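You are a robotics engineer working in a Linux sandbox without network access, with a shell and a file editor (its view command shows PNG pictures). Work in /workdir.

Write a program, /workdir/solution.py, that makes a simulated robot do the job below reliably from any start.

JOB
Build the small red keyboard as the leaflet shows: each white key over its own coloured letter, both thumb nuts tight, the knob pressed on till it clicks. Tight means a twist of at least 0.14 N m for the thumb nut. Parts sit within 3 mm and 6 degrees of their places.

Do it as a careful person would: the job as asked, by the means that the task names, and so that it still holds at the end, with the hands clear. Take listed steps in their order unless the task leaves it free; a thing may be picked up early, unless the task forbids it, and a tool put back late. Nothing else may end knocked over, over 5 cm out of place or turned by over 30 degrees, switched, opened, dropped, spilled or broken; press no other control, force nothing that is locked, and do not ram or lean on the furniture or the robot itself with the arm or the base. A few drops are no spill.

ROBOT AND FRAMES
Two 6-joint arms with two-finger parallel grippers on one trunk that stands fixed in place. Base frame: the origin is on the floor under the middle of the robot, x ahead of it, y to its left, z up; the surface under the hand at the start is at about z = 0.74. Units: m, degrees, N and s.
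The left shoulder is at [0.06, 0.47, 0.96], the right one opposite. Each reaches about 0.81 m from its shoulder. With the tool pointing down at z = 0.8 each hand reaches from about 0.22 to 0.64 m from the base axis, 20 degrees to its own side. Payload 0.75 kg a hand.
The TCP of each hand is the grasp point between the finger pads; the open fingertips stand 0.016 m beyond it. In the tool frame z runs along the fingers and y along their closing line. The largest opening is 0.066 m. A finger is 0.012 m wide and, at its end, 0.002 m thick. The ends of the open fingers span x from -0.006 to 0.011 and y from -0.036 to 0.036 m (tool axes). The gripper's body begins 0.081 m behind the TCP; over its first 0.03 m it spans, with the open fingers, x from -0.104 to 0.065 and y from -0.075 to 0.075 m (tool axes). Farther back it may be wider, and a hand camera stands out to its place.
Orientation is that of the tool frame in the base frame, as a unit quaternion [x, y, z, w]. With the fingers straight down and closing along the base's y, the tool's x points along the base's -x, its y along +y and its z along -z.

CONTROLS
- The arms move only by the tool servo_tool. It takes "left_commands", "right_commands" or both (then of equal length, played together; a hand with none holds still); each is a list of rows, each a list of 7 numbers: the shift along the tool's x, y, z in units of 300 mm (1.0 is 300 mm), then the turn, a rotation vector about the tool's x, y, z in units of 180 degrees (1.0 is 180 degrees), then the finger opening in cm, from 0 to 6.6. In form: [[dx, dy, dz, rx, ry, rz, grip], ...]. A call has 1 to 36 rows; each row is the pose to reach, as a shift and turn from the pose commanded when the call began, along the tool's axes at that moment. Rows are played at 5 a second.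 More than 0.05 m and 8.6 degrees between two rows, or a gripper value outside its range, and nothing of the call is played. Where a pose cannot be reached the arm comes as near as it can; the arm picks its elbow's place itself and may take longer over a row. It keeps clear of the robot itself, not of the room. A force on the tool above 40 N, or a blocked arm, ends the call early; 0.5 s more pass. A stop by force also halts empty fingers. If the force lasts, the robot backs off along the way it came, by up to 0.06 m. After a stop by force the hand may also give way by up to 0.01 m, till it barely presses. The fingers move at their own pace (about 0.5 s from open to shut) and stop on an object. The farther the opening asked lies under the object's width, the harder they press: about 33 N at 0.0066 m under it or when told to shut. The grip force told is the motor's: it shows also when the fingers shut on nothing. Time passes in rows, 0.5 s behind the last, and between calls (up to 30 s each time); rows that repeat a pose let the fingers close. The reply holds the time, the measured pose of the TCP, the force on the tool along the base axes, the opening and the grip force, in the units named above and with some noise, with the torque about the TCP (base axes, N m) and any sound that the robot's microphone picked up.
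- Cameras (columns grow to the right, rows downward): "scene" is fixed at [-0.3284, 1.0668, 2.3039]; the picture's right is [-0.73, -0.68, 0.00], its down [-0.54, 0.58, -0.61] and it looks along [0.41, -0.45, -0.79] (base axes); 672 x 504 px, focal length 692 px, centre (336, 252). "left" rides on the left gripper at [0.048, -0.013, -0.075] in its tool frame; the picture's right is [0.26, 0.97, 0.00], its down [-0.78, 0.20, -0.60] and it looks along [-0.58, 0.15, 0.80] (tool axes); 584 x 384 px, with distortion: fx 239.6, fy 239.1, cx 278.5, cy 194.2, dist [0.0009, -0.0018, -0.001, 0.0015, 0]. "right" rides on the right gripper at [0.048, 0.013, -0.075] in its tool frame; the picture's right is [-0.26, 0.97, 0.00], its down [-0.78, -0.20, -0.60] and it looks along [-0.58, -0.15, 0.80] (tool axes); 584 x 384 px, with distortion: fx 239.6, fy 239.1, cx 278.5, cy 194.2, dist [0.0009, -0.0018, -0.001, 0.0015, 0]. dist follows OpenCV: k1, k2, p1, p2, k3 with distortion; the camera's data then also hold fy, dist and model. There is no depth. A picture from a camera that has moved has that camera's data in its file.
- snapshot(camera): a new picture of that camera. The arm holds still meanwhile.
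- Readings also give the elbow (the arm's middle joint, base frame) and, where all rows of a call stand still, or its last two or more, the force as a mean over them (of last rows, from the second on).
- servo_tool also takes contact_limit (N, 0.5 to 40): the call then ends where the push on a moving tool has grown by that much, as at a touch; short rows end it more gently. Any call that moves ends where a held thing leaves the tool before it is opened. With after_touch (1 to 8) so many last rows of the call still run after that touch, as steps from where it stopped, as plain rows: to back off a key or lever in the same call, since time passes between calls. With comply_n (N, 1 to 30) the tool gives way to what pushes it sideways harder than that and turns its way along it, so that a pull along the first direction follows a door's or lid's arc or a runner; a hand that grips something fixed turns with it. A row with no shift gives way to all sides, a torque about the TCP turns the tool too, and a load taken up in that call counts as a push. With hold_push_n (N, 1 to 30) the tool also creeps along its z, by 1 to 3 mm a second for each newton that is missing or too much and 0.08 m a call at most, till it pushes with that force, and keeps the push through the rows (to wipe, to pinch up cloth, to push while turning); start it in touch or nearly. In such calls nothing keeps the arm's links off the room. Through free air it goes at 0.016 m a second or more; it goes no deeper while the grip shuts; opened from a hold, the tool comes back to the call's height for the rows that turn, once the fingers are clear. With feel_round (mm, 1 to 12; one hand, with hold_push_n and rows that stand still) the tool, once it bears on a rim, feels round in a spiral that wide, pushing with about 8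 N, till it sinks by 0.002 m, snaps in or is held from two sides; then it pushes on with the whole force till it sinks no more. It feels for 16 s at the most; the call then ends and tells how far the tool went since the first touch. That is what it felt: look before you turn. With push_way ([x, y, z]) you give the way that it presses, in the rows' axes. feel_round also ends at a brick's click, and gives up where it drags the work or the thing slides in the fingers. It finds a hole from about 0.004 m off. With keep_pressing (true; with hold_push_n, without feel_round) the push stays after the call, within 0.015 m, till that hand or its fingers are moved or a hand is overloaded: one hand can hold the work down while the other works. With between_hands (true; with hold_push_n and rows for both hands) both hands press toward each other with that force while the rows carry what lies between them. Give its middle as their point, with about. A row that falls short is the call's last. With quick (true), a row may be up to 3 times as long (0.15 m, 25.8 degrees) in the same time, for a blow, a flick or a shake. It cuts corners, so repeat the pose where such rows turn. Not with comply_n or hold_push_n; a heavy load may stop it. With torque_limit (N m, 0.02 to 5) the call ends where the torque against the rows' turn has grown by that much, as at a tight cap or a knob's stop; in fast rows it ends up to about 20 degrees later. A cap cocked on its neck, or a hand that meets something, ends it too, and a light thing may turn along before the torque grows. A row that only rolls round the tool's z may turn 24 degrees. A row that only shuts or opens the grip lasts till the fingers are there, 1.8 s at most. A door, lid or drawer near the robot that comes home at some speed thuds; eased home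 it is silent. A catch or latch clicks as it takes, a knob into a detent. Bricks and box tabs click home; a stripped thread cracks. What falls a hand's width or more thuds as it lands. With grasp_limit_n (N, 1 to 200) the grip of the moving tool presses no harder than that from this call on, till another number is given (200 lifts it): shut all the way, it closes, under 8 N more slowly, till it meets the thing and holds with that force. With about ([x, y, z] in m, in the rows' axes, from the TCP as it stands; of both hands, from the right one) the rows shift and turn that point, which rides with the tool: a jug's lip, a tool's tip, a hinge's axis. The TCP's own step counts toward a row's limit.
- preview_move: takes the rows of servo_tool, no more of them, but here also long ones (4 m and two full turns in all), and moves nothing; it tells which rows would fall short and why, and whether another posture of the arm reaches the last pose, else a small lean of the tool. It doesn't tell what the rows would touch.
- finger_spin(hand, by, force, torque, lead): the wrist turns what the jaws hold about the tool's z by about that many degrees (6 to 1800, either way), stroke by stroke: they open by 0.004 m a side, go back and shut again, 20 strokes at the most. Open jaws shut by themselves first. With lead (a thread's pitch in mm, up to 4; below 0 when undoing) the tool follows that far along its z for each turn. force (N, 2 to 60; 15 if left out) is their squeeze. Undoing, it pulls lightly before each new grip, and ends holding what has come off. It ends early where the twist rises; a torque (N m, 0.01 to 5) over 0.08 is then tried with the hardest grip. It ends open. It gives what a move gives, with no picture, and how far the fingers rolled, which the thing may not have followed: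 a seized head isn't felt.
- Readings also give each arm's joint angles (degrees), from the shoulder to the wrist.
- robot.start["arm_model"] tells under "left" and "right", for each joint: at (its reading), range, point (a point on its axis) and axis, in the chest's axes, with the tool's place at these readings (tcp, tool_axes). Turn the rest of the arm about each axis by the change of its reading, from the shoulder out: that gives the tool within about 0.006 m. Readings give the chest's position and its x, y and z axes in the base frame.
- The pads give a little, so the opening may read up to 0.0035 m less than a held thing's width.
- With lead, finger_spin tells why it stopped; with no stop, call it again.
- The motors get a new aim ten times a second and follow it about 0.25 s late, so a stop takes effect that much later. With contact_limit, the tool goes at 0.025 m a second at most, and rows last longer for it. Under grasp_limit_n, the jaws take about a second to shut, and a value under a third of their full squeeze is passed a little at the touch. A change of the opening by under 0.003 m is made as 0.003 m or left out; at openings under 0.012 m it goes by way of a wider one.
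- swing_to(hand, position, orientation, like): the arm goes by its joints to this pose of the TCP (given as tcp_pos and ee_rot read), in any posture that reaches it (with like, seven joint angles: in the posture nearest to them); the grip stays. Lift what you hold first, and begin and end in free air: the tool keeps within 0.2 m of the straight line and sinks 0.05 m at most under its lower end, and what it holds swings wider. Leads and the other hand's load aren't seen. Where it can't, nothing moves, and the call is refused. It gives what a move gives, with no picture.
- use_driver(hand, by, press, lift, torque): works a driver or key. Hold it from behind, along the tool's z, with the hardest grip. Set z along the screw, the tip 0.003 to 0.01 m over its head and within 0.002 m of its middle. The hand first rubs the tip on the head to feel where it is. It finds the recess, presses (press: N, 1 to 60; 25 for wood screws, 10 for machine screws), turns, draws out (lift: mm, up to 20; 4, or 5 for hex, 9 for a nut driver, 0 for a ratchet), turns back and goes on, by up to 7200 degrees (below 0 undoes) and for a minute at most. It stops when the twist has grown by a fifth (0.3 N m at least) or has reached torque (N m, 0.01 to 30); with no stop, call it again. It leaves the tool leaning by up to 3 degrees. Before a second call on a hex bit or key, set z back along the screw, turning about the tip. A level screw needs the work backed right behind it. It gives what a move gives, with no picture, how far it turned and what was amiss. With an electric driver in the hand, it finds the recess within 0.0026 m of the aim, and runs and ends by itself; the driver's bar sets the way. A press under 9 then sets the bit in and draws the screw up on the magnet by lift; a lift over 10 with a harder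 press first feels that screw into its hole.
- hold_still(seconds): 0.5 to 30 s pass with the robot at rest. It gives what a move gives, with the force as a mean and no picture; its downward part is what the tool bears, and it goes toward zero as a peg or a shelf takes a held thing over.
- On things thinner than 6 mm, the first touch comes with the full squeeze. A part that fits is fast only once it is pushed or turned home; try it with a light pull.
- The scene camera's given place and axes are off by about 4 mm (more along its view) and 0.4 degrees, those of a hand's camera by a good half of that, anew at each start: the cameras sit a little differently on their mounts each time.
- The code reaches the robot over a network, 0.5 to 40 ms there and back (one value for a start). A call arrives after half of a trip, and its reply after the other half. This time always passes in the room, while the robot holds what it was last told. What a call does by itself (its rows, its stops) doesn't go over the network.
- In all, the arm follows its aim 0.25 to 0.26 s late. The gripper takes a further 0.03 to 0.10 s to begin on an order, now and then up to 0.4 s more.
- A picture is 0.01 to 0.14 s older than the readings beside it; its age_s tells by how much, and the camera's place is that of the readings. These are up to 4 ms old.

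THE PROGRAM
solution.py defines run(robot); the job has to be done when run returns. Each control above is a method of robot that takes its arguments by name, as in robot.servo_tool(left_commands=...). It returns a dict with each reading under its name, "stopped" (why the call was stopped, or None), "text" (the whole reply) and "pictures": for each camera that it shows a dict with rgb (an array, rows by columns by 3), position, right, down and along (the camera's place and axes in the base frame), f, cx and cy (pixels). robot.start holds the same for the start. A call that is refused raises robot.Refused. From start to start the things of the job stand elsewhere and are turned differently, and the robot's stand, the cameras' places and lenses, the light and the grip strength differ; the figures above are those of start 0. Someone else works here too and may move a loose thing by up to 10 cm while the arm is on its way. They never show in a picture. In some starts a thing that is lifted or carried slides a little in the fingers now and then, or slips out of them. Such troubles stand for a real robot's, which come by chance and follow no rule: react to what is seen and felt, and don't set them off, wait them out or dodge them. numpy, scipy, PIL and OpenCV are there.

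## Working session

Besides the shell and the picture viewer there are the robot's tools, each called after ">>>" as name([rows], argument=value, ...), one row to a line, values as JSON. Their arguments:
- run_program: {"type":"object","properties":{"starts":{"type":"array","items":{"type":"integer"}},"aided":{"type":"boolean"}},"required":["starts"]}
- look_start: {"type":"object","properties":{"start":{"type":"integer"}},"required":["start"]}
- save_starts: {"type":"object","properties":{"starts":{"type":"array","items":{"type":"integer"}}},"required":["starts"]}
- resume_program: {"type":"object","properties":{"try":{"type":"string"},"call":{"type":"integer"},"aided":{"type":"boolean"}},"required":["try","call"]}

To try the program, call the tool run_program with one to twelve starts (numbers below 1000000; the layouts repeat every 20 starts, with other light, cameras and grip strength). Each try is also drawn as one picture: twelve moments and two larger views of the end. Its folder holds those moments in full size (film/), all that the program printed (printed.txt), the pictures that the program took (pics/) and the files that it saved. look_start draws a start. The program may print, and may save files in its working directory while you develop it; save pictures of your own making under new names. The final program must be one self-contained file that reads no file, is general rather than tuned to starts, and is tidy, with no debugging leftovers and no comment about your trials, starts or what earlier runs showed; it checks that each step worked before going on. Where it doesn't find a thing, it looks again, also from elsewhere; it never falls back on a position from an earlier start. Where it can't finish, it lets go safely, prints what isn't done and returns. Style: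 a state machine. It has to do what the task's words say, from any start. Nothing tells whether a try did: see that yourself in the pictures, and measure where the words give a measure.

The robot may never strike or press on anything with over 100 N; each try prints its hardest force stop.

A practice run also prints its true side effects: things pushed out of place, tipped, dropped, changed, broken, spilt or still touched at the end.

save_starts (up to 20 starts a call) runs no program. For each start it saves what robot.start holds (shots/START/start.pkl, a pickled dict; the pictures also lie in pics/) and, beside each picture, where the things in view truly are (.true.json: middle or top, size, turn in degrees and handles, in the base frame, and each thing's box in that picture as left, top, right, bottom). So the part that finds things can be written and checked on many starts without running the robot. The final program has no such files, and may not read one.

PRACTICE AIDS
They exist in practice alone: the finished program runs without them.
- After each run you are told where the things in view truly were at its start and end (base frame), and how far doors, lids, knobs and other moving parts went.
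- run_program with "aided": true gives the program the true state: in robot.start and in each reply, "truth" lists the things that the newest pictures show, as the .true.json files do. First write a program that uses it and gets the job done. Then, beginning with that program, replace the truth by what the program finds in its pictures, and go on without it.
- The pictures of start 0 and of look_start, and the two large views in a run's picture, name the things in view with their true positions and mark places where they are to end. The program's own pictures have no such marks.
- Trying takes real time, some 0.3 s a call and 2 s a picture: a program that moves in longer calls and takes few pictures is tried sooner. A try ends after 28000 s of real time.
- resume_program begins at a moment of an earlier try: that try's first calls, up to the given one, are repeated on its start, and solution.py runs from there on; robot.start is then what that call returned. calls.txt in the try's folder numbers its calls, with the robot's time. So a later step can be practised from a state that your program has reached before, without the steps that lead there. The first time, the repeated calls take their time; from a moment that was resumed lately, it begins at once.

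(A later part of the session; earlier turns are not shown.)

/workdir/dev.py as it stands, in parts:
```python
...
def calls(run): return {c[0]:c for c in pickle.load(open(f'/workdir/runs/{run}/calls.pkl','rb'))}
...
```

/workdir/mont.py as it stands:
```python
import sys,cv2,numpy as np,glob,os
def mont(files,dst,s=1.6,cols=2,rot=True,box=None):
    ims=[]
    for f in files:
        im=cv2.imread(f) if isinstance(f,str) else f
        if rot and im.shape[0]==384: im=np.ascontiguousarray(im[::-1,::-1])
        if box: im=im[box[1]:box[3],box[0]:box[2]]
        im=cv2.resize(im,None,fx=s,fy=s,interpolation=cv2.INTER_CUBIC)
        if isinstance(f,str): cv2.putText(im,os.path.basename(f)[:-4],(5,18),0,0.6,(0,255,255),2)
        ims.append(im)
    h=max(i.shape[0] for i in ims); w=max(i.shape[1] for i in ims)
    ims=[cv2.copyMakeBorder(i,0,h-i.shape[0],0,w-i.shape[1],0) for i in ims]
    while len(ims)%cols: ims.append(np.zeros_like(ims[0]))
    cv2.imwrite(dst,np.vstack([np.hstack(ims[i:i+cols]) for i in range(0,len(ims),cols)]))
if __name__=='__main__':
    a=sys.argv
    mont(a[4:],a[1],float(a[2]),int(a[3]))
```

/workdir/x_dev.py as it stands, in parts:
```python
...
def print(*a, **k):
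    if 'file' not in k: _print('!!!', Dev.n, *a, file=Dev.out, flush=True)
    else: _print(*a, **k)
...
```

>>> run_program(starts=[205,208,209,212,218,206,211,215,216,219,200,203])

```text
start 205: the program ran to its end; ended at 2481 s after 1251 calls; force stops 0; side effects: none; picture: runs/039_start205/film.png
truly, at the start (base frame, m): small keyboard case middle [0.456, 0.133, 0.77], turned -92.0 degrees; piano key middle [0.455, 0.464, 0.756], turned -87.0 degrees; piano key middle [0.459, -0.138, 0.756], turned -95.0 degrees; piano key middle [0.465, 0.301, 0.756], turned -87.0 degrees; piano key middle [0.369, -0.291, 0.756], turned -104.0 degrees; piano key middle [0.45, 0.546, 0.756], turned -87.0 degrees; piano key middle [0.467, -0.04, 0.756], turned -95.0 degrees; piano key middle [0.46, 0.383, 0.756], turned -87.0 degrees; wide piano key middle [0.455, -0.187, 0.756], turned -95.0 degrees; piano key middle [0.453, 0.505, 0.762], turned -87.0 degrees; piano key middle [0.458, 0.423, 0.762], turned -87.0 degrees; piano key middle [0.463, 0.342, 0.762], turned -87.0 degrees; piano key middle [0.502, -0.083, 0.762], turned -97.0 degrees; piano key middle [0.485, -0.239, 0.762], turned -75.0 degrees; key rail middle [0.347, 0.417, 0.753], turned -87.0 degrees; thumb nut middle [0.341, -0.07, 0.752], turned -79.0 degrees
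truly, at the end (base frame, m): small keyboard case middle [0.422, 0.141, 0.77], turned -93.0 degrees; piano key middle [0.406, 0.224, 0.766], turned -93.0 degrees; piano key middle [0.405, 0.201, 0.766], turned -93.0 degrees; piano key middle [0.404, 0.177, 0.766], turned -93.0 degrees; piano key middle [0.402, 0.154, 0.766], turned -92.0 degrees; piano key middle [0.402, 0.131, 0.766], turned -92.0 degrees; piano key middle [0.4, 0.107, 0.766], turned -92.0 degrees; piano key middle [0.399, 0.084, 0.766], turned -92.0 degrees; wide piano key middle [0.398, 0.06, 0.766], turned -92.0 degrees; piano key middle [0.43, 0.214, 0.772], turned -93.0 degrees; piano key middle [0.429, 0.185, 0.772], turned -92.0 degrees; piano key middle [0.427, 0.144, 0.772], turned -93.0 degrees; piano key middle [0.426, 0.118, 0.772], turned -93.0 degrees; piano key middle [0.425, 0.091, 0.772], turned -92.0 degrees; key rail middle [0.459, 0.14, 0.783], turned -93.0 degrees; thumb nut middle [0.463, 0.247, 0.797], turned 9.0 degrees
insert: the part has not found its way in
thread: the nut has not found its thread
run_down: the fingers do not come to rest round the nut
align: the hand does not come to rest where it should
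The keyboard is built.

start 208: the program ran to its end; ended at 2122 s after 1039 calls; force stops 0; side effects: none; picture: runs/039_start208/film.png
truly, at the start (base frame, m): small keyboard case middle [0.37, 0.186, 0.77], turned -94.0 degrees; piano key middle [0.425, 0.536, 0.756], turned -84.0 degrees; piano key middle [0.444, -0.082, 0.756], turned -89.0 degrees; piano key middle [0.442, 0.373, 0.756], turned -84.0 degrees; piano key middle [0.473, -0.269, 0.751], turned -71.0 degrees; piano key middle [0.417, 0.618, 0.756], turned -84.0 degrees; piano key middle [0.38, 0.013, 0.756], turned -94.0 degrees; piano key middle [0.434, 0.455, 0.756], turned -84.0 degrees; wide piano key middle [0.311, -0.179, 0.755], turned 10.0 degrees; piano key middle [0.421, 0.577, 0.762], turned -84.0 degrees; piano key middle [0.429, 0.496, 0.762], turned -84.0 degrees; piano key middle [0.438, 0.414, 0.762], turned -84.0 degrees; piano key middle [0.444, -0.033, 0.762], turned -89.0 degrees; piano key middle [0.446, -0.181, 0.762], turned -89.0 degrees; key rail middle [0.302, 0.532, 0.753], turned 98.0 degrees; thumb nut middle [0.323, -0.037, 0.752], turned -178.0 degrees
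truly, at the end (base frame, m): small keyboard case middle [0.369, 0.186, 0.77], turned -94.0 degrees; piano key middle [0.355, 0.27, 0.766], turned -94.0 degrees; piano key middle [0.353, 0.246, 0.766], turned -94.0 degrees; piano key middle [0.352, 0.223, 0.766], turned -94.0 degrees; piano key middle [0.35, 0.199, 0.766], turned -94.0 degrees; piano key middle [0.349, 0.176, 0.766], turned -94.0 degrees; piano key middle [0.347, 0.152, 0.766], turned -94.0 degrees; piano key middle [0.346, 0.129, 0.766], turned -94.0 degrees; wide piano key middle [0.344, 0.105, 0.766], turned -94.0 degrees; piano key middle [0.379, 0.259, 0.772], turned -94.0 degrees; piano key middle [0.377, 0.23, 0.772], turned -93.0 degrees; piano key middle [0.374, 0.189, 0.772], turned -93.0 degrees; piano key middle [0.373, 0.162, 0.772], turned -94.0 degrees; piano key middle [0.371, 0.136, 0.772], turned -94.0 degrees; key rail middle [0.405, 0.184, 0.783], turned -94.0 degrees; thumb nut middle [0.413, 0.291, 0.797], turned -22.0 degrees
insert: the part has not found its way in
The keyboard is built.

start 209: the program ran to its end; ended at 2111 s after 1032 calls; force stops 0; side effects: none; picture: runs/039_start209/film.png
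truly, at the start (base frame, m): small keyboard case middle [0.47, 0.335, 0.77], turned -88.0 degrees; piano key middle [0.485, 0.68, 0.756], turned -89.0 degrees; piano key middle [0.471, 0.056, 0.756], turned -92.0 degrees; piano key middle [0.487, 0.516, 0.756], turned -89.0 degrees; piano key middle [0.42, -0.113, 0.756], turned -71.0 degrees; piano key middle [0.484, 0.762, 0.756], turned -89.0 degrees; piano key middle [0.475, 0.154, 0.756], turned -92.0 degrees; piano key middle [0.486, 0.598, 0.756], turned -89.0 degrees; wide piano key middle [0.513, 0.007, 0.756], turned 91.0 degrees; piano key middle [0.485, 0.721, 0.762], turned -89.0 degrees; piano key middle [0.486, 0.639, 0.762], turned -89.0 degrees; piano key middle [0.487, 0.557, 0.762], turned -89.0 degrees; piano key middle [0.473, 0.105, 0.762], turned -92.0 degrees; piano key middle [0.467, -0.043, 0.762], turned -92.0 degrees; key rail middle [0.375, 0.694, 0.753], turned -91.0 degrees; thumb nut middle [0.401, 0.114, 0.752], turned -36.0 degrees
truly, at the end (base frame, m): small keyboard case middle [0.468, 0.334, 0.77], turned -88.0 degrees; piano key middle [0.445, 0.415, 0.766], turned -88.0 degrees; piano key middle [0.446, 0.392, 0.766], turned -88.0 degrees; piano key middle [0.446, 0.369, 0.766], turned -88.0 degrees; piano key middle [0.447, 0.345, 0.766], turned -88.0 degrees; piano key middle [0.448, 0.322, 0.766], turned -88.0 degrees; piano key middle [0.448, 0.298, 0.766], turned -88.0 degrees; piano key middle [0.449, 0.275, 0.766], turned -88.0 degrees; wide piano key middle [0.45, 0.251, 0.766], turned -88.0 degrees; piano key middle [0.47, 0.407, 0.772], turned -88.0 degrees; piano key middle [0.471, 0.378, 0.772], turned -88.0 degrees; piano key middle [0.472, 0.337, 0.772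], turned -88.0 degrees; piano key middle [0.473, 0.311, 0.772], turned -88.0 degrees; piano key middle [0.474, 0.285, 0.772], turned -88.0 degrees; key rail middle [0.504, 0.335, 0.783], turned 92.0 degrees; thumb nut middle [0.508, 0.227, 0.797], turned 86.0 degrees
pick: the part has slipped from the fingers
The keyboard is built.

start 212: the program ran to its end; ended at 2111 s after 1022 calls; force stops 0; side effects: none; picture: runs/039_start212/film.png
truly, at the start (base frame, m): small keyboard case middle [0.41, 0.291, 0.77], turned -91.0 degrees; piano key middle [0.428, 0.616, 0.756], turned -90.0 degrees; piano key middle [0.429, 0.01, 0.756], turned -89.0 degrees; piano key middle [0.428, 0.452, 0.756], turned -90.0 degrees; piano key middle [0.491, -0.16, 0.756], turned -112.0 degrees; piano key middle [0.421, 0.736, 0.755], turned 43.0 degrees; piano key middle [0.459, 0.111, 0.756], turned 105.0 degrees; piano key middle [0.428, 0.534, 0.756], turned -90.0 degrees; wide piano key middle [0.429, -0.039, 0.756], turned -89.0 degrees; piano key middle [0.428, 0.657, 0.762], turned -90.0 degrees; piano key middle [0.479, 0.568, 0.762], turned 96.0 degrees; piano key middle [0.428, 0.493, 0.762], turned -90.0 degrees; piano key middle [0.493, 0.052, 0.762], turned 104.0 degrees; piano key middle [0.482, -0.091, 0.762], turned -101.0 degrees; key rail middle [0.318, 0.727, 0.753], turned 91.0 degrees; thumb nut middle [0.294, -0.026, 0.75], turned 92.0 degrees
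truly, at the end (base frame, m): small keyboard case middle [0.41, 0.29, 0.77], turned -91.0 degrees; piano key middle [0.391, 0.372, 0.766], turned -91.0 degrees; piano key middle [0.391, 0.349, 0.766], turned -91.0 degrees; piano key middle [0.39, 0.325, 0.766], turned -91.0 degrees; piano key middle [0.39, 0.302, 0.766], turned -91.0 degrees; piano key middle [0.39, 0.279, 0.766], turned -91.0 degrees; piano key middle [0.389, 0.255, 0.766], turned -91.0 degrees; piano key middle [0.389, 0.232, 0.766], turned -91.0 degrees; wide piano key middle [0.389, 0.208, 0.766], turned -91.0 degrees; piano key middle [0.416, 0.363, 0.772], turned -91.0 degrees; piano key middle [0.416, 0.334, 0.772], turned -91.0 degrees; piano key middle [0.415, 0.293, 0.772], turned -91.0 degrees; piano key middle [0.415, 0.266, 0.772], turned -91.0 degrees; piano key middle [0.414, 0.24, 0.772], turned -91.0 degrees; key rail middle [0.446, 0.289, 0.783], turned -91.0 degrees; thumb nut middle [0.448, 0.397, 0.797], turned -180.0 degrees
align: the part has slipped from the fingers
insert: the part has not found its way in
insert: the part has not found its way in
The keyboard is built.

start 218: the program ran to its end; ended at 2342 s after 1169 calls; force stops 0; side effects: none; picture: runs/039_start218/film.png
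truly, at the start (base frame, m): small keyboard case middle [0.462, 0.185, 0.77], turned -94.0 degrees; piano key middle [0.473, 0.545, 0.756], turned -91.0 degrees; piano key middle [0.476, -0.098, 0.756], turned -97.0 degrees; piano key middle [0.47, 0.381, 0.756], turned -91.0 degrees; piano key middle [0.394, -0.254, 0.756], turned -79.0 degrees; piano key middle [0.474, 0.627, 0.756], turned -91.0 degrees; piano key middle [0.523, -0.005, 0.756], turned -106.0 degrees; piano key middle [0.472, 0.463, 0.756], turned -91.0 degrees; wide piano key middle [0.471, -0.147, 0.756], turned -97.0 degrees; piano key middle [0.474, 0.586, 0.762], turned -91.0 degrees; piano key middle [0.472, 0.504, 0.762], turned -91.0 degrees; piano key middle [0.471, 0.422, 0.762], turned -91.0 degrees; piano key middle [0.359, -0.059, 0.762], turned -11.0 degrees; piano key middle [0.465, -0.196, 0.762], turned -97.0 degrees; key rail middle [0.36, 0.547, 0.753], turned -87.0 degrees; thumb nut middle [0.37, -0.135, 0.752], turned -111.0 degrees
truly, at the end (base frame, m): small keyboard case middle [0.462, 0.184, 0.77], turned -94.0 degrees; piano key middle [0.448, 0.268, 0.766], turned -94.0 degrees; piano key middle [0.446, 0.244, 0.766], turned -94.0 degrees; piano key middle [0.445, 0.221, 0.766], turned -94.0 degrees; piano key middle [0.443, 0.197, 0.766], turned -94.0 degrees; piano key middle [0.441, 0.174, 0.766], turned -94.0 degrees; piano key middle [0.44, 0.151, 0.766], turned -94.0 degrees; piano key middle [0.438, 0.127, 0.766], turned -94.0 degrees; wide piano key middle [0.436, 0.104, 0.766], turned -94.0 degrees; piano key middle [0.472, 0.257, 0.772], turned -94.0 degrees; piano key middle [0.47, 0.228, 0.772], turned -94.0 degrees; piano key middle [0.467,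 0.186, 0.772], turned -94.0 degrees; piano key middle [0.465, 0.161, 0.772], turned -94.0 degrees; piano key middle [0.463, 0.135, 0.772], turned -94.0 degrees; key rail middle [0.499, 0.182, 0.783], turned 86.0 degrees; thumb nut middle [0.506, 0.29, 0.797], turned -14.0 degrees
align: the hand does not come to rest where it should
The keyboard is built.

start 206: the program ran to its end; ended at 1763 s after 883 calls; force stops 0; side effects: none; picture: runs/039_start206/film.png
truly, at the start (base frame, m): small keyboard case middle [0.393, 0.271, 0.77], turned -92.0 degrees; piano key middle [0.406, 0.613, 0.756], turned -89.0 degrees; piano key middle [0.423, 0.005, 0.756], turned -92.0 degrees; piano key middle [0.41, 0.449, 0.756], turned -89.0 degrees; piano key middle [0.316, -0.162, 0.756], turned 153.0 degrees; piano key middle [0.4, 0.727, 0.754], turned 98.0 degrees; piano key middle [0.427, 0.103, 0.756], turned -92.0 degrees; piano key middle [0.408, 0.531, 0.756], turned -89.0 degrees; wide piano key middle [0.421, -0.044, 0.756], turned -92.0 degrees; piano key middle [0.405, 0.654, 0.762], turned -89.0 degrees; piano key middle [0.407, 0.572, 0.762], turned -89.0 degrees; piano key middle [0.409, 0.49, 0.762], turned -89.0 degrees; piano key middle [0.494, 0.055, 0.762], turned 66.0 degrees; piano key middle [0.419, -0.094, 0.762], turned -92.0 degrees; key rail middle [0.296, 0.57, 0.753], turned -89.0 degrees; thumb nut middle [0.319, 0.054, 0.752], turned -43.0 degrees
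truly, at the end (base frame, m): small keyboard case middle [0.392, 0.271, 0.77], turned -92.0 degrees; piano key middle [0.374, 0.354, 0.766], turned -92.0 degrees; piano key middle [0.374, 0.33, 0.766], turned -92.0 degrees; piano key middle [0.373, 0.307, 0.766], turned -92.0 degrees; piano key middle [0.372, 0.283, 0.766], turned -92.0 degrees; piano key middle [0.371, 0.26, 0.766], turned -92.0 degrees; piano key middle [0.37, 0.237, 0.766], turned -91.0 degrees; piano key middle [0.37, 0.213, 0.766], turned -92.0 degrees; wide piano key middle [0.369, 0.19, 0.766], turned -92.0 degrees; piano key middle [0.399, 0.344, 0.772], turned -92.0 degrees; piano key middle [0.398, 0.315, 0.772], turned -92.0 degrees; piano key middle [0.397, 0.274, 0.772], turned -92.0 degrees; piano key middle [0.396, 0.248, 0.772], turned -92.0 degrees; piano key middle [0.395, 0.221, 0.772], turned -92.0 degrees; key rail middle [0.428, 0.269, 0.783], turned 88.0 degrees; thumb nut middle [0.425, 0.162, 0.797], turned 86.0 degrees
The keyboard is built.

start 211: the program ran to its end; ended at 1853 s after 926 calls; force stops 0; side effects: none; picture: runs/039_start211/film.png
truly, at the start (base frame, m): small keyboard case middle [0.419, 0.27, 0.77], turned -91.0 degrees; piano key middle [0.412, 0.606, 0.756], turned -95.0 degrees; piano key middle [0.428, 0.01, 0.756], turned -90.0 degrees; piano key middle [0.399, 0.443, 0.756], turned -95.0 degrees; piano key middle [0.354, -0.17, 0.755], turned 118.0 degrees; piano key middle [0.419, 0.688, 0.756], turned -95.0 degrees; piano key middle [0.428, 0.108, 0.756], turned -90.0 degrees; piano key middle [0.405, 0.525, 0.756], turned -95.0 degrees; wide piano key middle [0.428, -0.04, 0.756], turned -90.0 degrees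; piano key middle [0.415, 0.647, 0.762], turned -95.0 degrees; piano key middle [0.441, 0.568, 0.762], turned -93.0 degrees; piano key middle [0.402, 0.484, 0.762], turned -95.0 degrees; piano key middle [0.491, 0.068, 0.762], turned -96.0 degrees; piano key middle [0.466, -0.101, 0.762], turned -91.0 degrees; key rail middle [0.298, 0.574, 0.753], turned -95.0 degrees; thumb nut middle [0.407, 0.06, 0.752], turned -9.0 degrees
truly, at the end (base frame, m): small keyboard case middle [0.42, 0.271, 0.77], turned -91.0 degrees; piano key middle [0.402, 0.353, 0.766], turned -91.0 degrees; piano key middle [0.401, 0.33, 0.766], turned -91.0 degrees; piano key middle [0.4, 0.306, 0.766], turned -91.0 degrees; piano key middle [0.4, 0.283, 0.766], turned -91.0 degrees; piano key middle [0.399, 0.26, 0.766], turned -91.0 degrees; piano key middle [0.399, 0.236, 0.766], turned -91.0 degrees; piano key middle [0.398, 0.212, 0.766], turned -92.0 degrees; wide piano key middle [0.398, 0.189, 0.766], turned -91.0 degrees; piano key middle [0.426, 0.344, 0.772], turned -91.0 degrees; piano key middle [0.426, 0.315, 0.772], turned -92.0 degrees; piano key middle [0.425, 0.273, 0.772], turned -91.0 degrees; piano key middle [0.424, 0.247, 0.772], turned -91.0 degrees; piano key middle [0.423, 0.221, 0.772], turned -91.0 degrees; key rail middle [0.456, 0.27, 0.783], turned 88.0 degrees; thumb nut middle [0.459, 0.378, 0.797], turned 106.0 degrees
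insert: the part has not found its way in
insert: the part has not found its way in
The keyboard is built.

start 215: the program ran to its end; ended at 2011 s after 1014 calls; force stops 0; side effects: none; picture: runs/039_start215/film.png
truly, at the start (base frame, m): small keyboard case middle [0.45, 0.228, 0.77], turned -89.0 degrees; piano key middle [0.475, 0.561, 0.756], turned -87.0 degrees; piano key middle [0.361, -0.212, 0.756], turned -10.0 degrees; piano key middle [0.482, 0.397, 0.756], turned -87.0 degrees; piano key middle [0.476, -0.192, 0.756], turned -91.0 degrees; piano key middle [0.471, 0.643, 0.756], turned -87.0 degrees; piano key middle [0.481, 0.054, 0.756], turned -91.0 degrees; piano key middle [0.479, 0.479, 0.756], turned -87.0 degrees; wide piano key middle [0.356, 0.001, 0.756], turned 178.0 degrees; piano key middle [0.452, 0.6, 0.762], turned 93.0 degrees; piano key middle [0.477, 0.52, 0.762], turned -87.0 degrees; piano key middle [0.481, 0.438, 0.762], turned -87.0 degrees; piano key middle [0.48, 0.005, 0.762], turned -91.0 degrees; piano key middle [0.477, -0.143, 0.762], turned -91.0 degrees; key rail middle [0.349, 0.591, 0.753], turned 99.0 degrees; thumb nut middle [0.42, -0.044, 0.752], turned -88.0 degrees
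truly, at the end (base frame, m): small keyboard case middle [0.449, 0.228, 0.77], turned -90.0 degrees; piano key middle [0.429, 0.31, 0.766], turned -89.0 degrees; piano key middle [0.429, 0.287, 0.766], turned -90.0 degrees; piano key middle [0.429, 0.263, 0.766], turned -90.0 degrees; piano key middle [0.429, 0.239, 0.766], turned -90.0 degrees; piano key middle [0.429, 0.216, 0.766], turned -89.0 degrees; piano key middle [0.429, 0.193, 0.766], turned -90.0 degrees; piano key middle [0.429, 0.169, 0.766], turned -90.0 degrees; wide piano key middle [0.429, 0.146, 0.766], turned -90.0 degrees; piano key middle [0.454, 0.301, 0.772], turned -90.0 degrees; piano key middle [0.454, 0.272, 0.772], turned -90.0 degrees; piano key middle [0.454, 0.231, 0.772], turned -90.0 degrees; piano key middle [0.454, 0.204, 0.772], turned -90.0 degrees; piano key middle [0.454, 0.178, 0.772], turned -90.0 degrees; key rail middle [0.486, 0.227, 0.783], turned -90.0 degrees; thumb nut middle [0.485, 0.336, 0.797], turned 30.0 degrees
insert: the part has not gone onto its pins
The keyboard is built.

start 216: the program ran to its end; ended at 2343 s after 1168 calls; force stops 0; side effects: none; picture: runs/039_start216/film.png
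truly, at the start (base frame, m): small keyboard case middle [0.43, 0.284, 0.77], turned -87.0 degrees; piano key middle [0.476, 0.623, 0.756], turned -92.0 degrees; piano key middle [0.469, 0.013, 0.756], turned -89.0 degrees; piano key middle [0.469, 0.459, 0.756], turned -92.0 degrees; piano key middle [0.455, -0.16, 0.756], turned 64.0 degrees; piano key middle [0.469, 0.736, 0.755], turned 69.0 degrees; piano key middle [0.467, 0.112, 0.756], turned -89.0 degrees; piano key middle [0.472, 0.541, 0.756], turned -92.0 degrees; wide piano key middle [0.47, -0.036, 0.756], turned -89.0 degrees; piano key middle [0.477, 0.664, 0.762], turned -92.0 degrees; piano key middle [0.474, 0.582, 0.762], turned -92.0 degrees; piano key middle [0.471, 0.5, 0.762], turned -92.0 degrees; piano key middle [0.527, 0.06, 0.762], turned -101.0 degrees; piano key middle [0.472, -0.085, 0.762], turned -89.0 degrees; key rail middle [0.352, 0.643, 0.753], turned -90.0 degrees; thumb nut middle [0.369, 0.12, 0.752], turned -71.0 degrees
truly, at the end (base frame, m): small keyboard case middle [0.428, 0.285, 0.77], turned -86.0 degrees; piano key middle [0.403, 0.365, 0.766], turned -86.0 degrees; piano key middle [0.404, 0.342, 0.766], turned -86.0 degrees; piano key middle [0.406, 0.319, 0.766], turned -86.0 degrees; piano key middle [0.408, 0.295, 0.766], turned -86.0 degrees; piano key middle [0.409, 0.272, 0.766], turned -86.0 degrees; piano key middle [0.411, 0.248, 0.766], turned -86.0 degrees; piano key middle [0.412, 0.225, 0.766], turned -86.0 degrees; wide piano key middle [0.414, 0.201, 0.766], turned -86.0 degrees; piano key middle [0.429, 0.358, 0.772], turned -86.0 degrees; piano key middle [0.43, 0.329, 0.772], turned -86.0 degrees; piano key middle [0.433, 0.288, 0.772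], turned -86.0 degrees; piano key middle [0.435, 0.262, 0.772], turned -86.0 degrees; piano key middle [0.437, 0.236, 0.772], turned -86.0 degrees; key rail middle [0.464, 0.286, 0.783], turned 94.0 degrees; thumb nut middle [0.457, 0.395, 0.797], turned 39.0 degrees
tighten: the nut is not tight yet
tighten: the nut is not tight yet
tighten: the nut is not tight yet
tighten: the nut is not tight yet
The keyboard is built.

start 219: the program ran to its end; ended at 2092 s after 1030 calls; force stops 0; side effects: none; picture: runs/039_start219/film.png
truly, at the start (base frame, m): small keyboard case middle [0.411, 0.279, 0.77], turned -92.0 degrees; piano key middle [0.42, 0.615, 0.756], turned -90.0 degrees; piano key middle [0.416, 0.003, 0.756], turned -96.0 degrees; piano key middle [0.42, 0.451, 0.756], turned -90.0 degrees; piano key middle [0.337, -0.162, 0.756], turned -100.0 degrees; piano key middle [0.413, 0.737, 0.755], turned 38.0 degrees; piano key middle [0.426, 0.101, 0.756], turned -96.0 degrees; piano key middle [0.42, 0.533, 0.756], turned -90.0 degrees; wide piano key middle [0.448, -0.048, 0.756], turned 90.0 degrees; piano key middle [0.42, 0.656, 0.762], turned -90.0 degrees; piano key middle [0.42, 0.574, 0.762], turned -90.0 degrees; piano key middle [0.42, 0.492, 0.762], turned -90.0 degrees; piano key middle [0.421, 0.052, 0.762], turned -96.0 degrees; piano key middle [0.472, -0.158, 0.762], turned -116.0 degrees; key rail middle [0.309, 0.574, 0.753], turned -90.0 degrees; thumb nut middle [0.307, 0.022, 0.752], turned -150.0 degrees
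truly, at the end (base frame, m): small keyboard case middle [0.411, 0.279, 0.77], turned -92.0 degrees; piano key middle [0.394, 0.361, 0.766], turned -92.0 degrees; piano key middle [0.393, 0.338, 0.766], turned -92.0 degrees; piano key middle [0.393, 0.315, 0.766], turned -92.0 degrees; piano key middle [0.392, 0.291, 0.766], turned -92.0 degrees; piano key middle [0.391, 0.268, 0.766], turned -92.0 degrees; piano key middle [0.39, 0.244, 0.766], turned -92.0 degrees; piano key middle [0.39, 0.221, 0.766], turned -91.0 degrees; wide piano key middle [0.389, 0.197, 0.766], turned -91.0 degrees; piano key middle [0.419, 0.352, 0.772], turned -92.0 degrees; piano key middle [0.418, 0.323, 0.772], turned -92.0 degrees; piano key middle [0.417, 0.281, 0.772], turned -91.0 degrees; piano key middle [0.416, 0.255, 0.772], turned -92.0 degrees; piano key middle [0.415, 0.229, 0.772], turned -92.0 degrees; key rail middle [0.448, 0.277, 0.783], turned -92.0 degrees; thumb nut middle [0.451, 0.386, 0.797], turned -27.0 degrees
insert: the part has not found its way in
insert: the part has not found its way in
insert: the part has not found its way in
insert: the part has not found its way in
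The keyboard is built.

start 200: the program ran to its end; ended at 1934 s after 962 calls; force stops 0; side effects: none; picture: runs/039_start200/film.png
truly, at the start (base frame, m): small keyboard case middle [0.418, 0.274, 0.77], turned -93.0 degrees; piano key middle [0.481, 0.628, 0.756], turned -94.0 degrees; piano key middle [0.481, -0.016, 0.756], turned -92.0 degrees; piano key middle [0.47, 0.464, 0.756], turned -94.0 degrees; piano key middle [0.512, -0.158, 0.756], turned -98.0 degrees; piano key middle [0.49, 0.728, 0.756], turned 72.0 degrees; piano key middle [0.483, 0.083, 0.756], turned -92.0 degrees; piano key middle [0.476, 0.546, 0.756], turned -94.0 degrees; wide piano key middle [0.479, -0.065, 0.756], turned -92.0 degrees; piano key middle [0.484, 0.669, 0.762], turned -94.0 degrees; piano key middle [0.478, 0.587, 0.762], turned -94.0 degrees; piano key middle [0.473, 0.505, 0.762], turned -94.0 degrees; piano key middle [0.482, 0.033, 0.762], turned -92.0 degrees; piano key middle [0.362, -0.1, 0.762], turned 31.0 degrees; key rail middle [0.368, 0.594, 0.753], turned -94.0 degrees; thumb nut middle [0.556, 0.045, 0.752], turned -141.0 degrees
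truly, at the end (base frame, m): small keyboard case middle [0.417, 0.274, 0.77], turned -93.0 degrees; piano key middle [0.401, 0.357, 0.766], turned -93.0 degrees; piano key middle [0.4, 0.334, 0.766], turned -93.0 degrees; piano key middle [0.399, 0.31, 0.766], turned -93.0 degrees; piano key middle [0.397, 0.287, 0.766], turned -93.0 degrees; piano key middle [0.396, 0.264, 0.766], turned -93.0 degrees; piano key middle [0.395, 0.24, 0.766], turned -93.0 degrees; piano key middle [0.393, 0.217, 0.766], turned -93.0 degrees; wide piano key middle [0.392, 0.193, 0.766], turned -93.0 degrees; piano key middle [0.426, 0.347, 0.772], turned -93.0 degrees; piano key middle [0.424, 0.318, 0.772], turned -93.0 degrees; piano key middle [0.422, 0.277, 0.772], turned -93.0 degrees; piano key middle [0.42, 0.25, 0.772], turned -93.0 degrees; piano key middle [0.419, 0.224, 0.772], turned -93.0 degrees; key rail middle [0.453, 0.271, 0.783], turned 87.0 degrees; thumb nut middle [0.459, 0.38, 0.797], turned 67.0 degrees
insert: the part has not found its way in
The keyboard is built.

start 203: the program ran to its end; ended at 2030 s after 985 calls; force stops 0; side effects: none; picture: runs/039_start203/film.png
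truly, at the start (base frame, m): small keyboard case middle [0.376, 0.226, 0.77], turned -91.0 degrees; piano key middle [0.397, 0.589, 0.756], turned -84.0 degrees; piano key middle [0.449, -0.05, 0.756], turned -90.0 degrees; piano key middle [0.415, 0.426, 0.756], turned -84.0 degrees; piano key middle [0.448, -0.198, 0.756], turned -90.0 degrees; piano key middle [0.388, 0.67, 0.756], turned -84.0 degrees; piano key middle [0.45, 0.048, 0.756], turned -90.0 degrees; piano key middle [0.406, 0.507, 0.756], turned -84.0 degrees; wide piano key middle [0.449, -0.099, 0.756], turned -90.0 degrees; piano key middle [0.393, 0.63, 0.762], turned -84.0 degrees; piano key middle [0.413, 0.549, 0.762], turned 105.0 degrees; piano key middle [0.41, 0.467, 0.762], turned -84.0 degrees; piano key middle [0.449, -0.001, 0.762], turned -90.0 degrees; piano key middle [0.404, -0.16, 0.762], turned 92.0 degrees; key rail middle [0.291, 0.536, 0.753], turned -84.0 degrees; thumb nut middle [0.328, 0.0, 0.752], turned 178.0 degrees
truly, at the end (base frame, m): small keyboard case middle [0.376, 0.227, 0.77], turned -91.0 degrees; piano key middle [0.356, 0.309, 0.766], turned -91.0 degrees; piano key middle [0.356, 0.286, 0.766], turned -90.0 degrees; piano key middle [0.356, 0.262, 0.766], turned -91.0 degrees; piano key middle [0.356, 0.239, 0.766], turned -91.0 degrees; piano key middle [0.355, 0.215, 0.766], turned -91.0 degrees; piano key middle [0.355, 0.192, 0.766], turned -91.0 degrees; piano key middle [0.355, 0.168, 0.766], turned -91.0 degrees; wide piano key middle [0.355, 0.145, 0.766], turned -91.0 degrees; piano key middle [0.382, 0.3, 0.772], turned -90.0 degrees; piano key middle [0.381, 0.271, 0.772], turned -90.0 degrees; piano key middle [0.381, 0.229, 0.772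], turned -90.0 degrees; piano key middle [0.381, 0.203, 0.772], turned -91.0 degrees; piano key middle [0.38, 0.177, 0.772], turned -90.0 degrees; key rail middle [0.413, 0.225, 0.783], turned 89.0 degrees; thumb nut middle [0.413, 0.334, 0.797], turned -48.0 degrees
thread: the nut has not found its thread
The keyboard is built.
```

```bash
cd /workdir; export OMP_NUM_THREADS=1; ls runs/039_start216 runs/039_start216/film; ls runs/039_start216/pics | tail -6; cat > t_k.py <<'EOF'
import glob,cv2,sys,os,numpy as np
from mont import mont
ims=[]
for r in sorted(glob.glob('runs/%s_*'%sys.argv[1])):
    fs=sorted(glob.glob(r+'/pics/*.png'),key=lambda f:int(os.path.basename(f).split('_')[0]))
    im=np.ascontiguousarray(cv2.imread(fs[-1])[::-1,::-1]); im=((im/255)**.8*255).astype('u1')
    cv2.putText(im,r[-3:],(5,20),0,0.7,(0,255,255),2); ims.append(im)
mont(ims,'/workdir/v/a.png',1,3,rot=False)
EOF
python t_k.py 039
```

```text
runs/039_start216:
calls.txt
film
film.png
pics
printed.txt
solution.py

runs/039_start216/film:
00_0s.png
01_54s.png
02_114s.png
03_206s.png
04_326s.png
05_514s.png
06_790s.png
07_982s.png
08_1212s.png
09_1502s.png
10_1950s.png
11_2343s.png
951_left.json
951_left.png
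961_left.json
961_left.png
999_left.json
999_left.png
```

View /workdir/v/a.png

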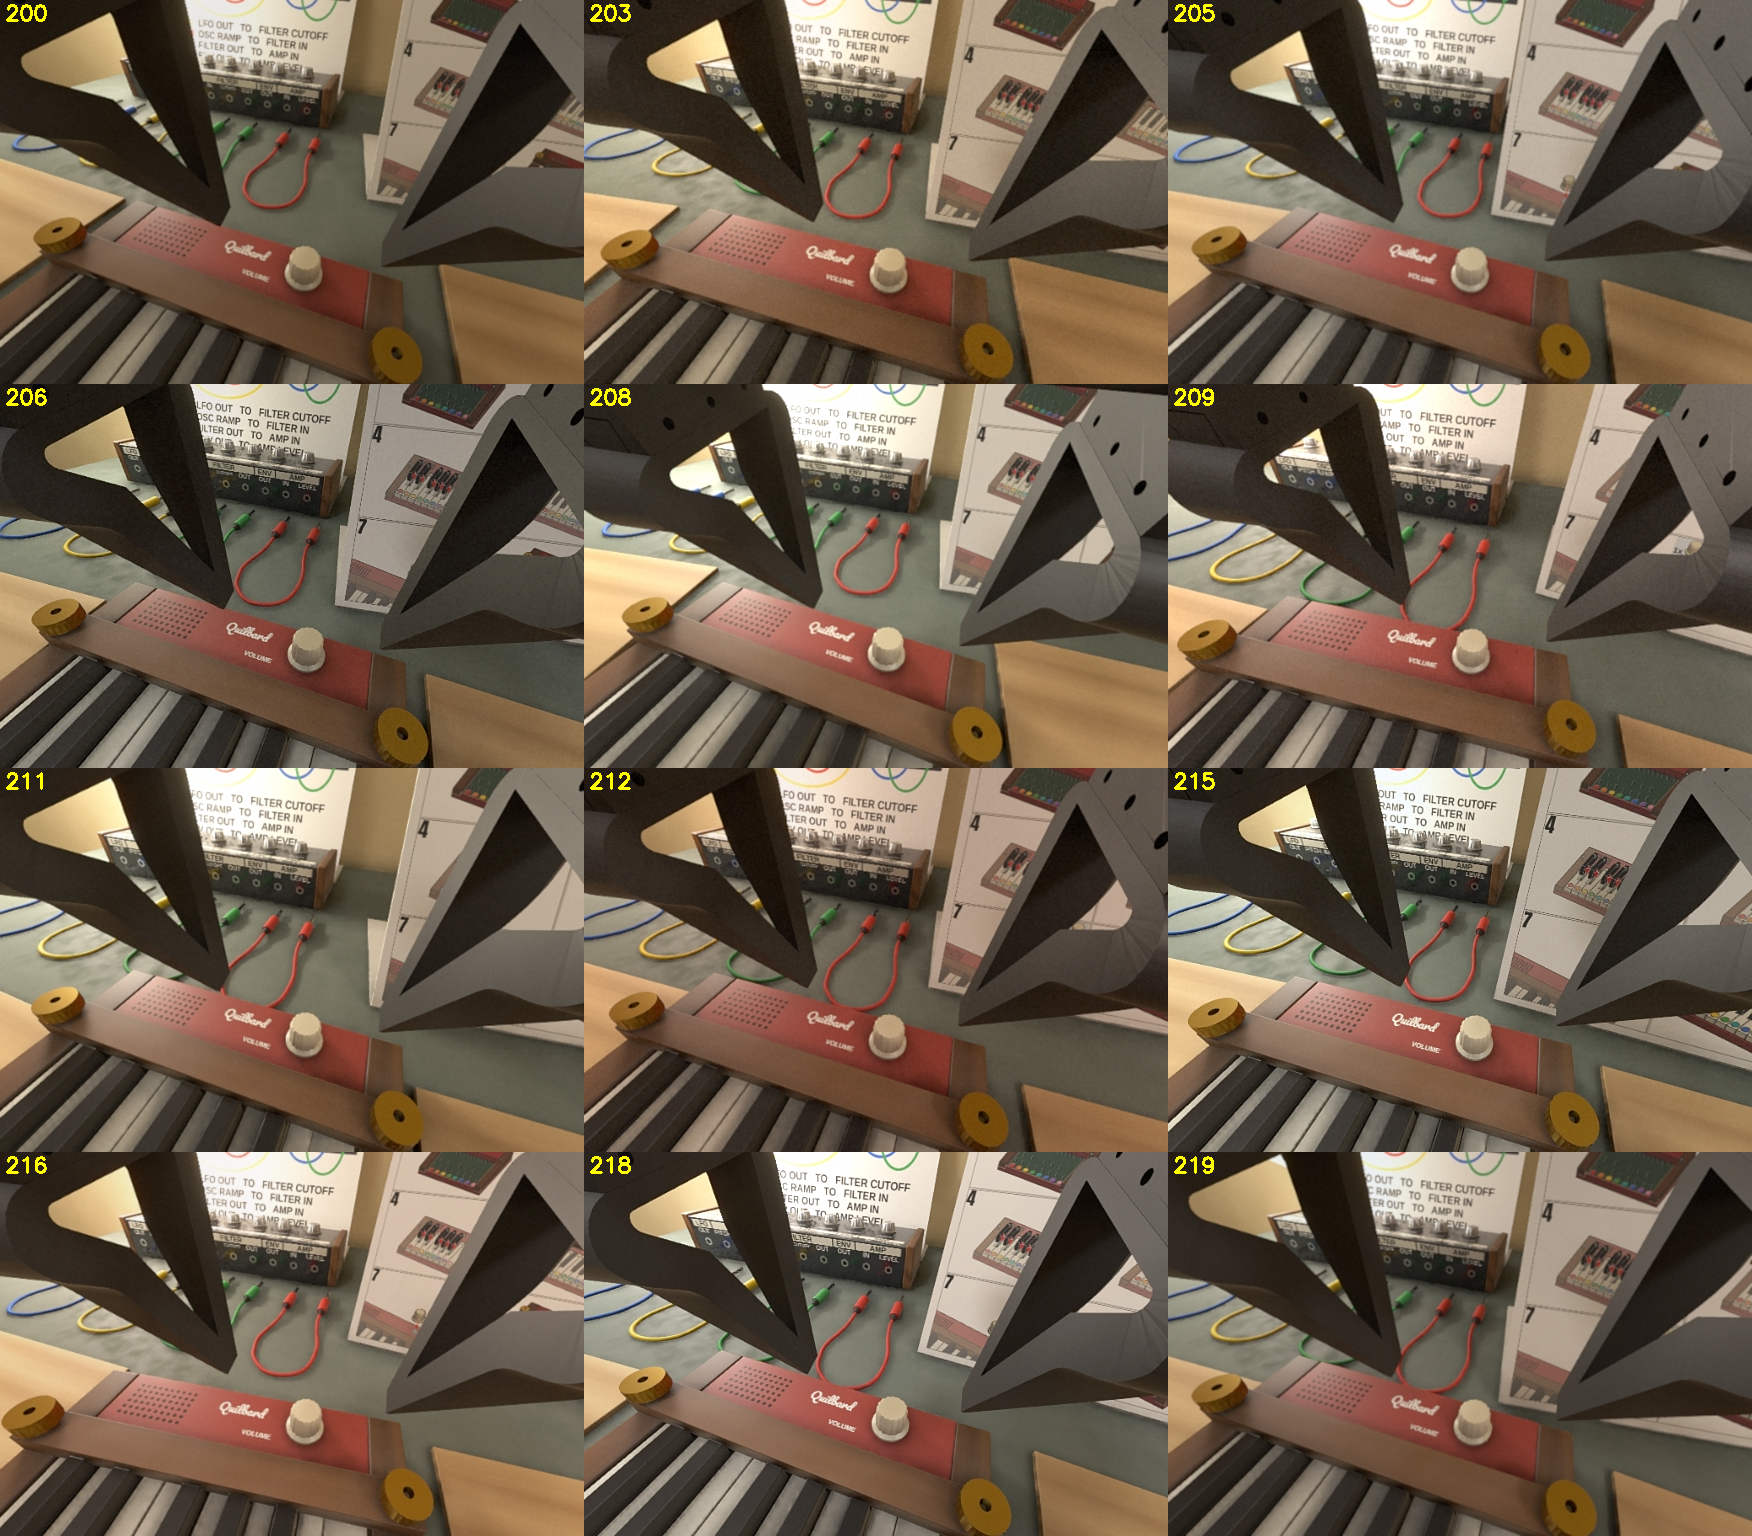

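View /workdir/runs/039_start216/film.png

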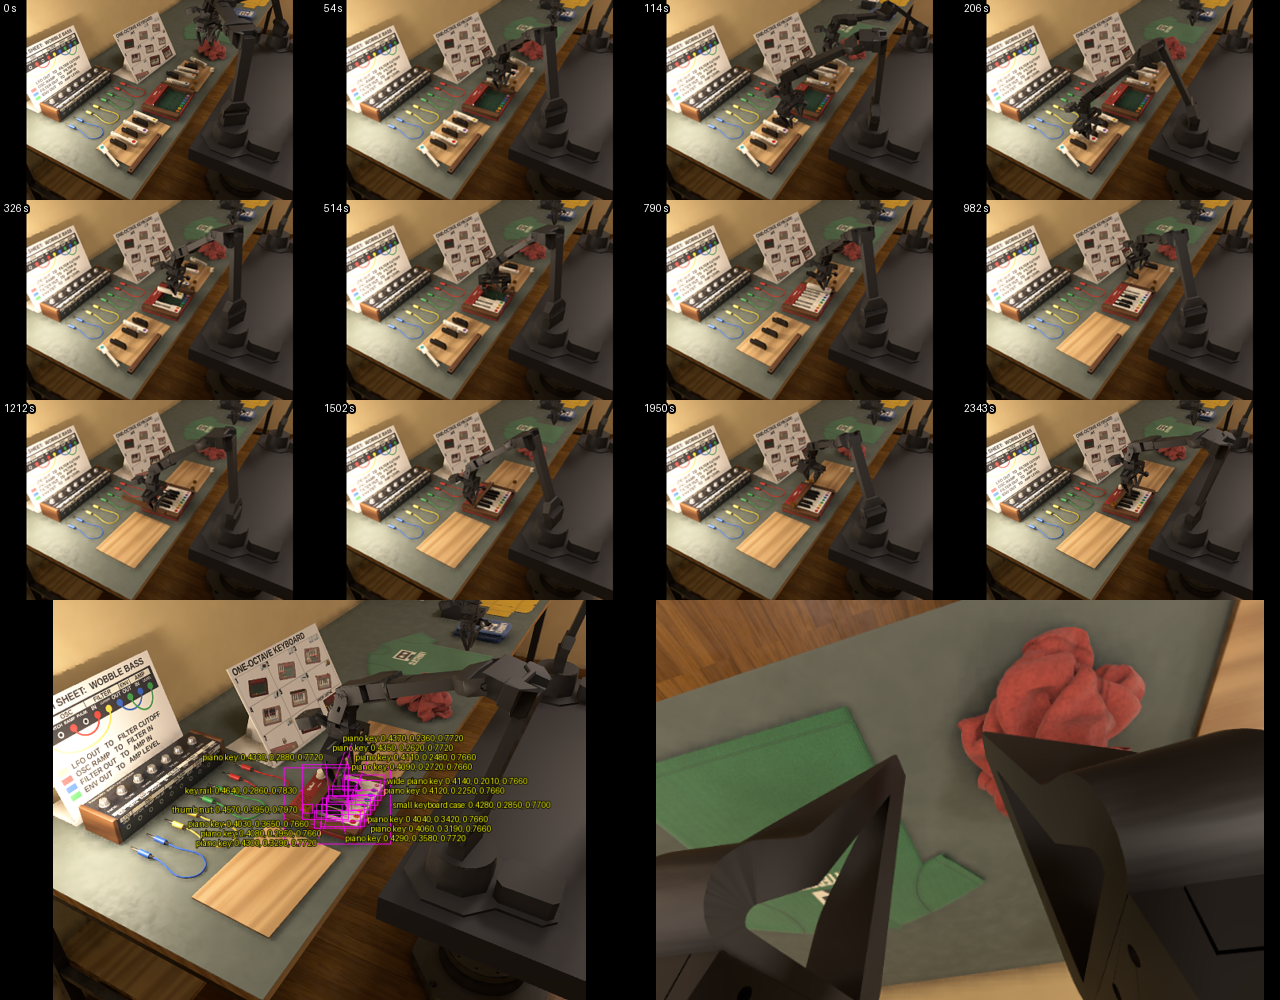

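```bash
cd /workdir; export OMP_NUM_THREADS=1; cat > t_j.py <<'EOF'
from dev import *
for f in sorted(glob.glob('runs/033_*')+glob.glob('runs/032_*')):
    run=os.path.basename(f)
    C=calls(run); out=[]; g=[]
    for n,c in C.items():
        if c[1]=='tighten' and 'torque_limit' in c[3]:
            r=c[4]; p=C[n-1][4]; g.append(p['left_grip_force'])
            out.append('%s%.2f>%.2f'%('*' if r['stopped'] else '',p['left_wrist_torque'][2],r['left_wrist_torque'][2]) if c[3]['torque_limit']>.4 else '[%s]'%('stop' if r['stopped'] else 'NO %.2f>%.2f'%(p['left_wrist_torque'][2],r['left_wrist_torque'][2])))
    if g: print(run[4:],'%.0fN'%np.median(g),' '.join(out))
EOF
python t_j.py; awk 'NR>640' runs/039_start216/calls.txt | grep -n snapshot | awk '{print $1,$2}' | cut -d: -f2 | tr '\n' ';'
```

```text
start163 33N 0.04>0.28 -0.05>0.19 -0.06>0.32 -0.02>0.10 [stop] -0.04>0.26 -0.06>0.23 0.04>0.21 -0.01>0.36 0.02>0.12 [stop] 0.00>0.23
start165 33N 0.03>0.19 -0.10>0.17 0.01>0.40 0.03>0.21 [stop] -0.14>0.25 0.02>0.18 -0.04>0.35 0.02>0.11 0.03>0.26 [stop] 0.00>0.21
start168 33N -0.01>0.38 -0.13>0.16 -0.12>0.37 -0.08>0.23 [stop] -0.02>0.37 -0.04>0.35 -0.04>0.28 0.01>0.20 -0.06>0.38 [stop] 0.02>0.27
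start169 33N 0.04>0.28 0.00>0.22 -0.03>0.37 0.04>0.32 [stop] -0.02>0.39 0.01>0.24 -0.11>0.31 0.01>0.16 0.01>0.36 [stop] 0.04>0.32
start171 32N -0.06>0.35 0.00>0.28 -0.05>0.30 -0.02>0.52 [stop] -0.10>0.35 -0.16>0.29 -0.12>0.39 0.01>0.35 0.05>0.28 [stop] 0.00>0.22
start172 27N -0.15>0.18 -0.16>0.35 -0.03>0.27 0.02>0.16 [stop] -0.17>0.14 0.08>0.19 0.03>0.34 -0.03>0.29 0.04>0.10 [stop] 0.00>0.21
start174 33N 0.00>0.13 0.01>0.30 -0.04>0.18 -0.04>0.32 [stop] -0.06>0.23 0.00>0.26 -0.01>0.28 0.02>0.22 -0.05>0.35 [stop] 0.00>0.30
start175 33N 0.06>0.18 -0.02>0.39 -0.04>0.24 -0.06>0.44 [stop] 0.01>0.24 -0.02>0.33 -0.05>0.26 -0.01>0.35 0.02>0.21 [stop] 0.00>0.23
start176 27N -0.08>0.30 -0.01>0.17 0.03>0.19 0.03>0.23 [NO -0.17>0.20] [NO 0.03>0.07] -0.13>0.25 0.01>0.23 -0.04>0.24 -0.07>0.23 [NO 0.02>0.18] [stop] -0.07>0.37 -0.03>0.31 0.00>0.21 0.03>0.29 -0.05>0.27 [NO 0.04>0.27] [NO 0.07>0.19] -0.04>0.24 -0.01>0.24 0.00>0.33 0.00>0.22 [NO 0.10>0.18] [NO -0.11>0.24] -0.15>0.10 0.02>0.32 -0.16>0.39 0.00>0.08 [stop] -0.04>0.21
start178 33N 0.00>0.22 0.03>0.33 0.06>0.14 0.00>0.28 [stop] 0.08>0.23 -0.02>0.17 -0.01>0.33 -0.11>0.17 0.02>0.26 [stop] 0.05>0.15
start179 25N -0.06>0.27 0.03>0.20 -0.01>0.27 -0.04>0.16 [NO -0.05>0.08] [stop] -0.11>0.26 -0.02>0.15 -0.02>0.28 0.02>0.18 -0.01>0.18 [stop] 0.02>0.24
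start180 33N -0.03>0.17 -0.03>0.13 -0.01>0.08 0.00>0.16 [NO -0.03>0.05] [NO 0.02>0.19] 0.01>0.18 0.03>0.33 0.04>0.17 -0.02>0.29 [stop] -0.01>0.34 0.00>0.23 0.01>0.34 0.07>0.23 0.02>0.36 [stop] 0.02>0.32
start181 33N -0.08>0.35 -0.12>0.20 0.02>0.31 -0.01>0.35 [stop] -0.08>0.44 -0.08>0.27 0.00>0.21 0.02>0.46 0.08>0.09 [stop] -0.03>0.20
start182 30N -0.15>0.35 0.04>0.29 -0.12>0.38 -0.07>0.21 [stop] -0.14>0.27 0.01>0.37 0.02>0.24 0.01>0.33 -0.01>0.26 [stop] 0.01>0.39
start184 27N 0.00>0.23 0.00>0.27 0.07>0.09 0.05>0.21 [stop] -0.02>0.25 -0.01>0.21 -0.03>0.27 0.04>0.18 0.05>0.19 [stop] 0.04>0.15
start186 33N 0.00>0.35 -0.16>0.23 0.04>0.40 -0.10>0.38 [stop] -0.14>0.53 -0.15>0.14 -0.15>0.43 -0.04>0.26 -0.15>0.47 [stop] -0.06>0.38
start187 24N 0.00>0.36 0.04>0.20 -0.02>0.30 -0.03>0.15 [stop] -0.02>0.29 0.06>0.31 -0.01>0.25 0.01>0.23 0.01>0.27 [NO 0.09>0.23] [stop] -0.04>0.27
start188 23N -0.04>0.23 0.05>0.31 0.09>0.18 -0.01>0.18 [stop] -0.10>0.14 -0.03>0.27 0.03>0.22 0.05>0.28 0.06>0.27 [NO 0.02>0.15] [stop] 0.00>0.23
start189 33N -0.15>0.20 -0.14>0.34 -0.13>0.17 -0.02>0.41 [stop] 0.05>0.18 -0.15>0.24 0.03>0.30 0.00>0.40 0.04>0.22 [stop] 0.06>0.26
start190 26N -0.10>0.26 -0.04>0.26 0.01>0.21 -0.04>0.23 [stop] -0.03>0.21 -0.07>0.34 -0.01>0.18 0.00>0.31 0.00>0.24 [stop] -0.04>0.23
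start192 33N -0.04>0.31 -0.10>0.28 0.04>0.33 0.00>0.14 [stop] -0.14>0.27 -0.10>0.24 0.00>0.31 -0.05>0.25 0.00>0.21 [stop] -0.02>0.14
start193 33N 0.02>0.34 0.08>0.30 0.00>0.44 0.07>0.12 [stop] 0.00>0.34 -0.03>0.29 -0.08>0.34 0.05>0.23 0.02>0.39 [stop] -0.01>0.39
start197 33N -0.07>0.15 -0.03>0.40 0.02>0.29 0.04>0.33 [stop] 0.04>0.12 -0.08>0.12 -0.03>0.31 -0.11>0.33 0.09>0.28 [stop] -0.03>0.08
644 1193.1;656 1218.0;665 1234.6;672 1246.1;675 1250.9;679 1256.4;689 1275.0;696 1299.7;735 1444.5;775 1521.3;778 1525.9;791 1547.7;831 1626.9;834 1631.3;846 1652.1;884 1724.6;887 1729.2;897 1745.8;934 1813.3;938 1820.4;942 1825.8;957 1854.3;963 1877.4;998 2019.8;1042 2095.9;1045 2100.8;1057 2120.8;1106 2202.7;1110 2217.7;1114 2227.8;1124 2245.5;1134 2266.8;1138 2274.0;1143 2293.9;1154 2314.9;1161 2330.5;1167 2338.4;
```

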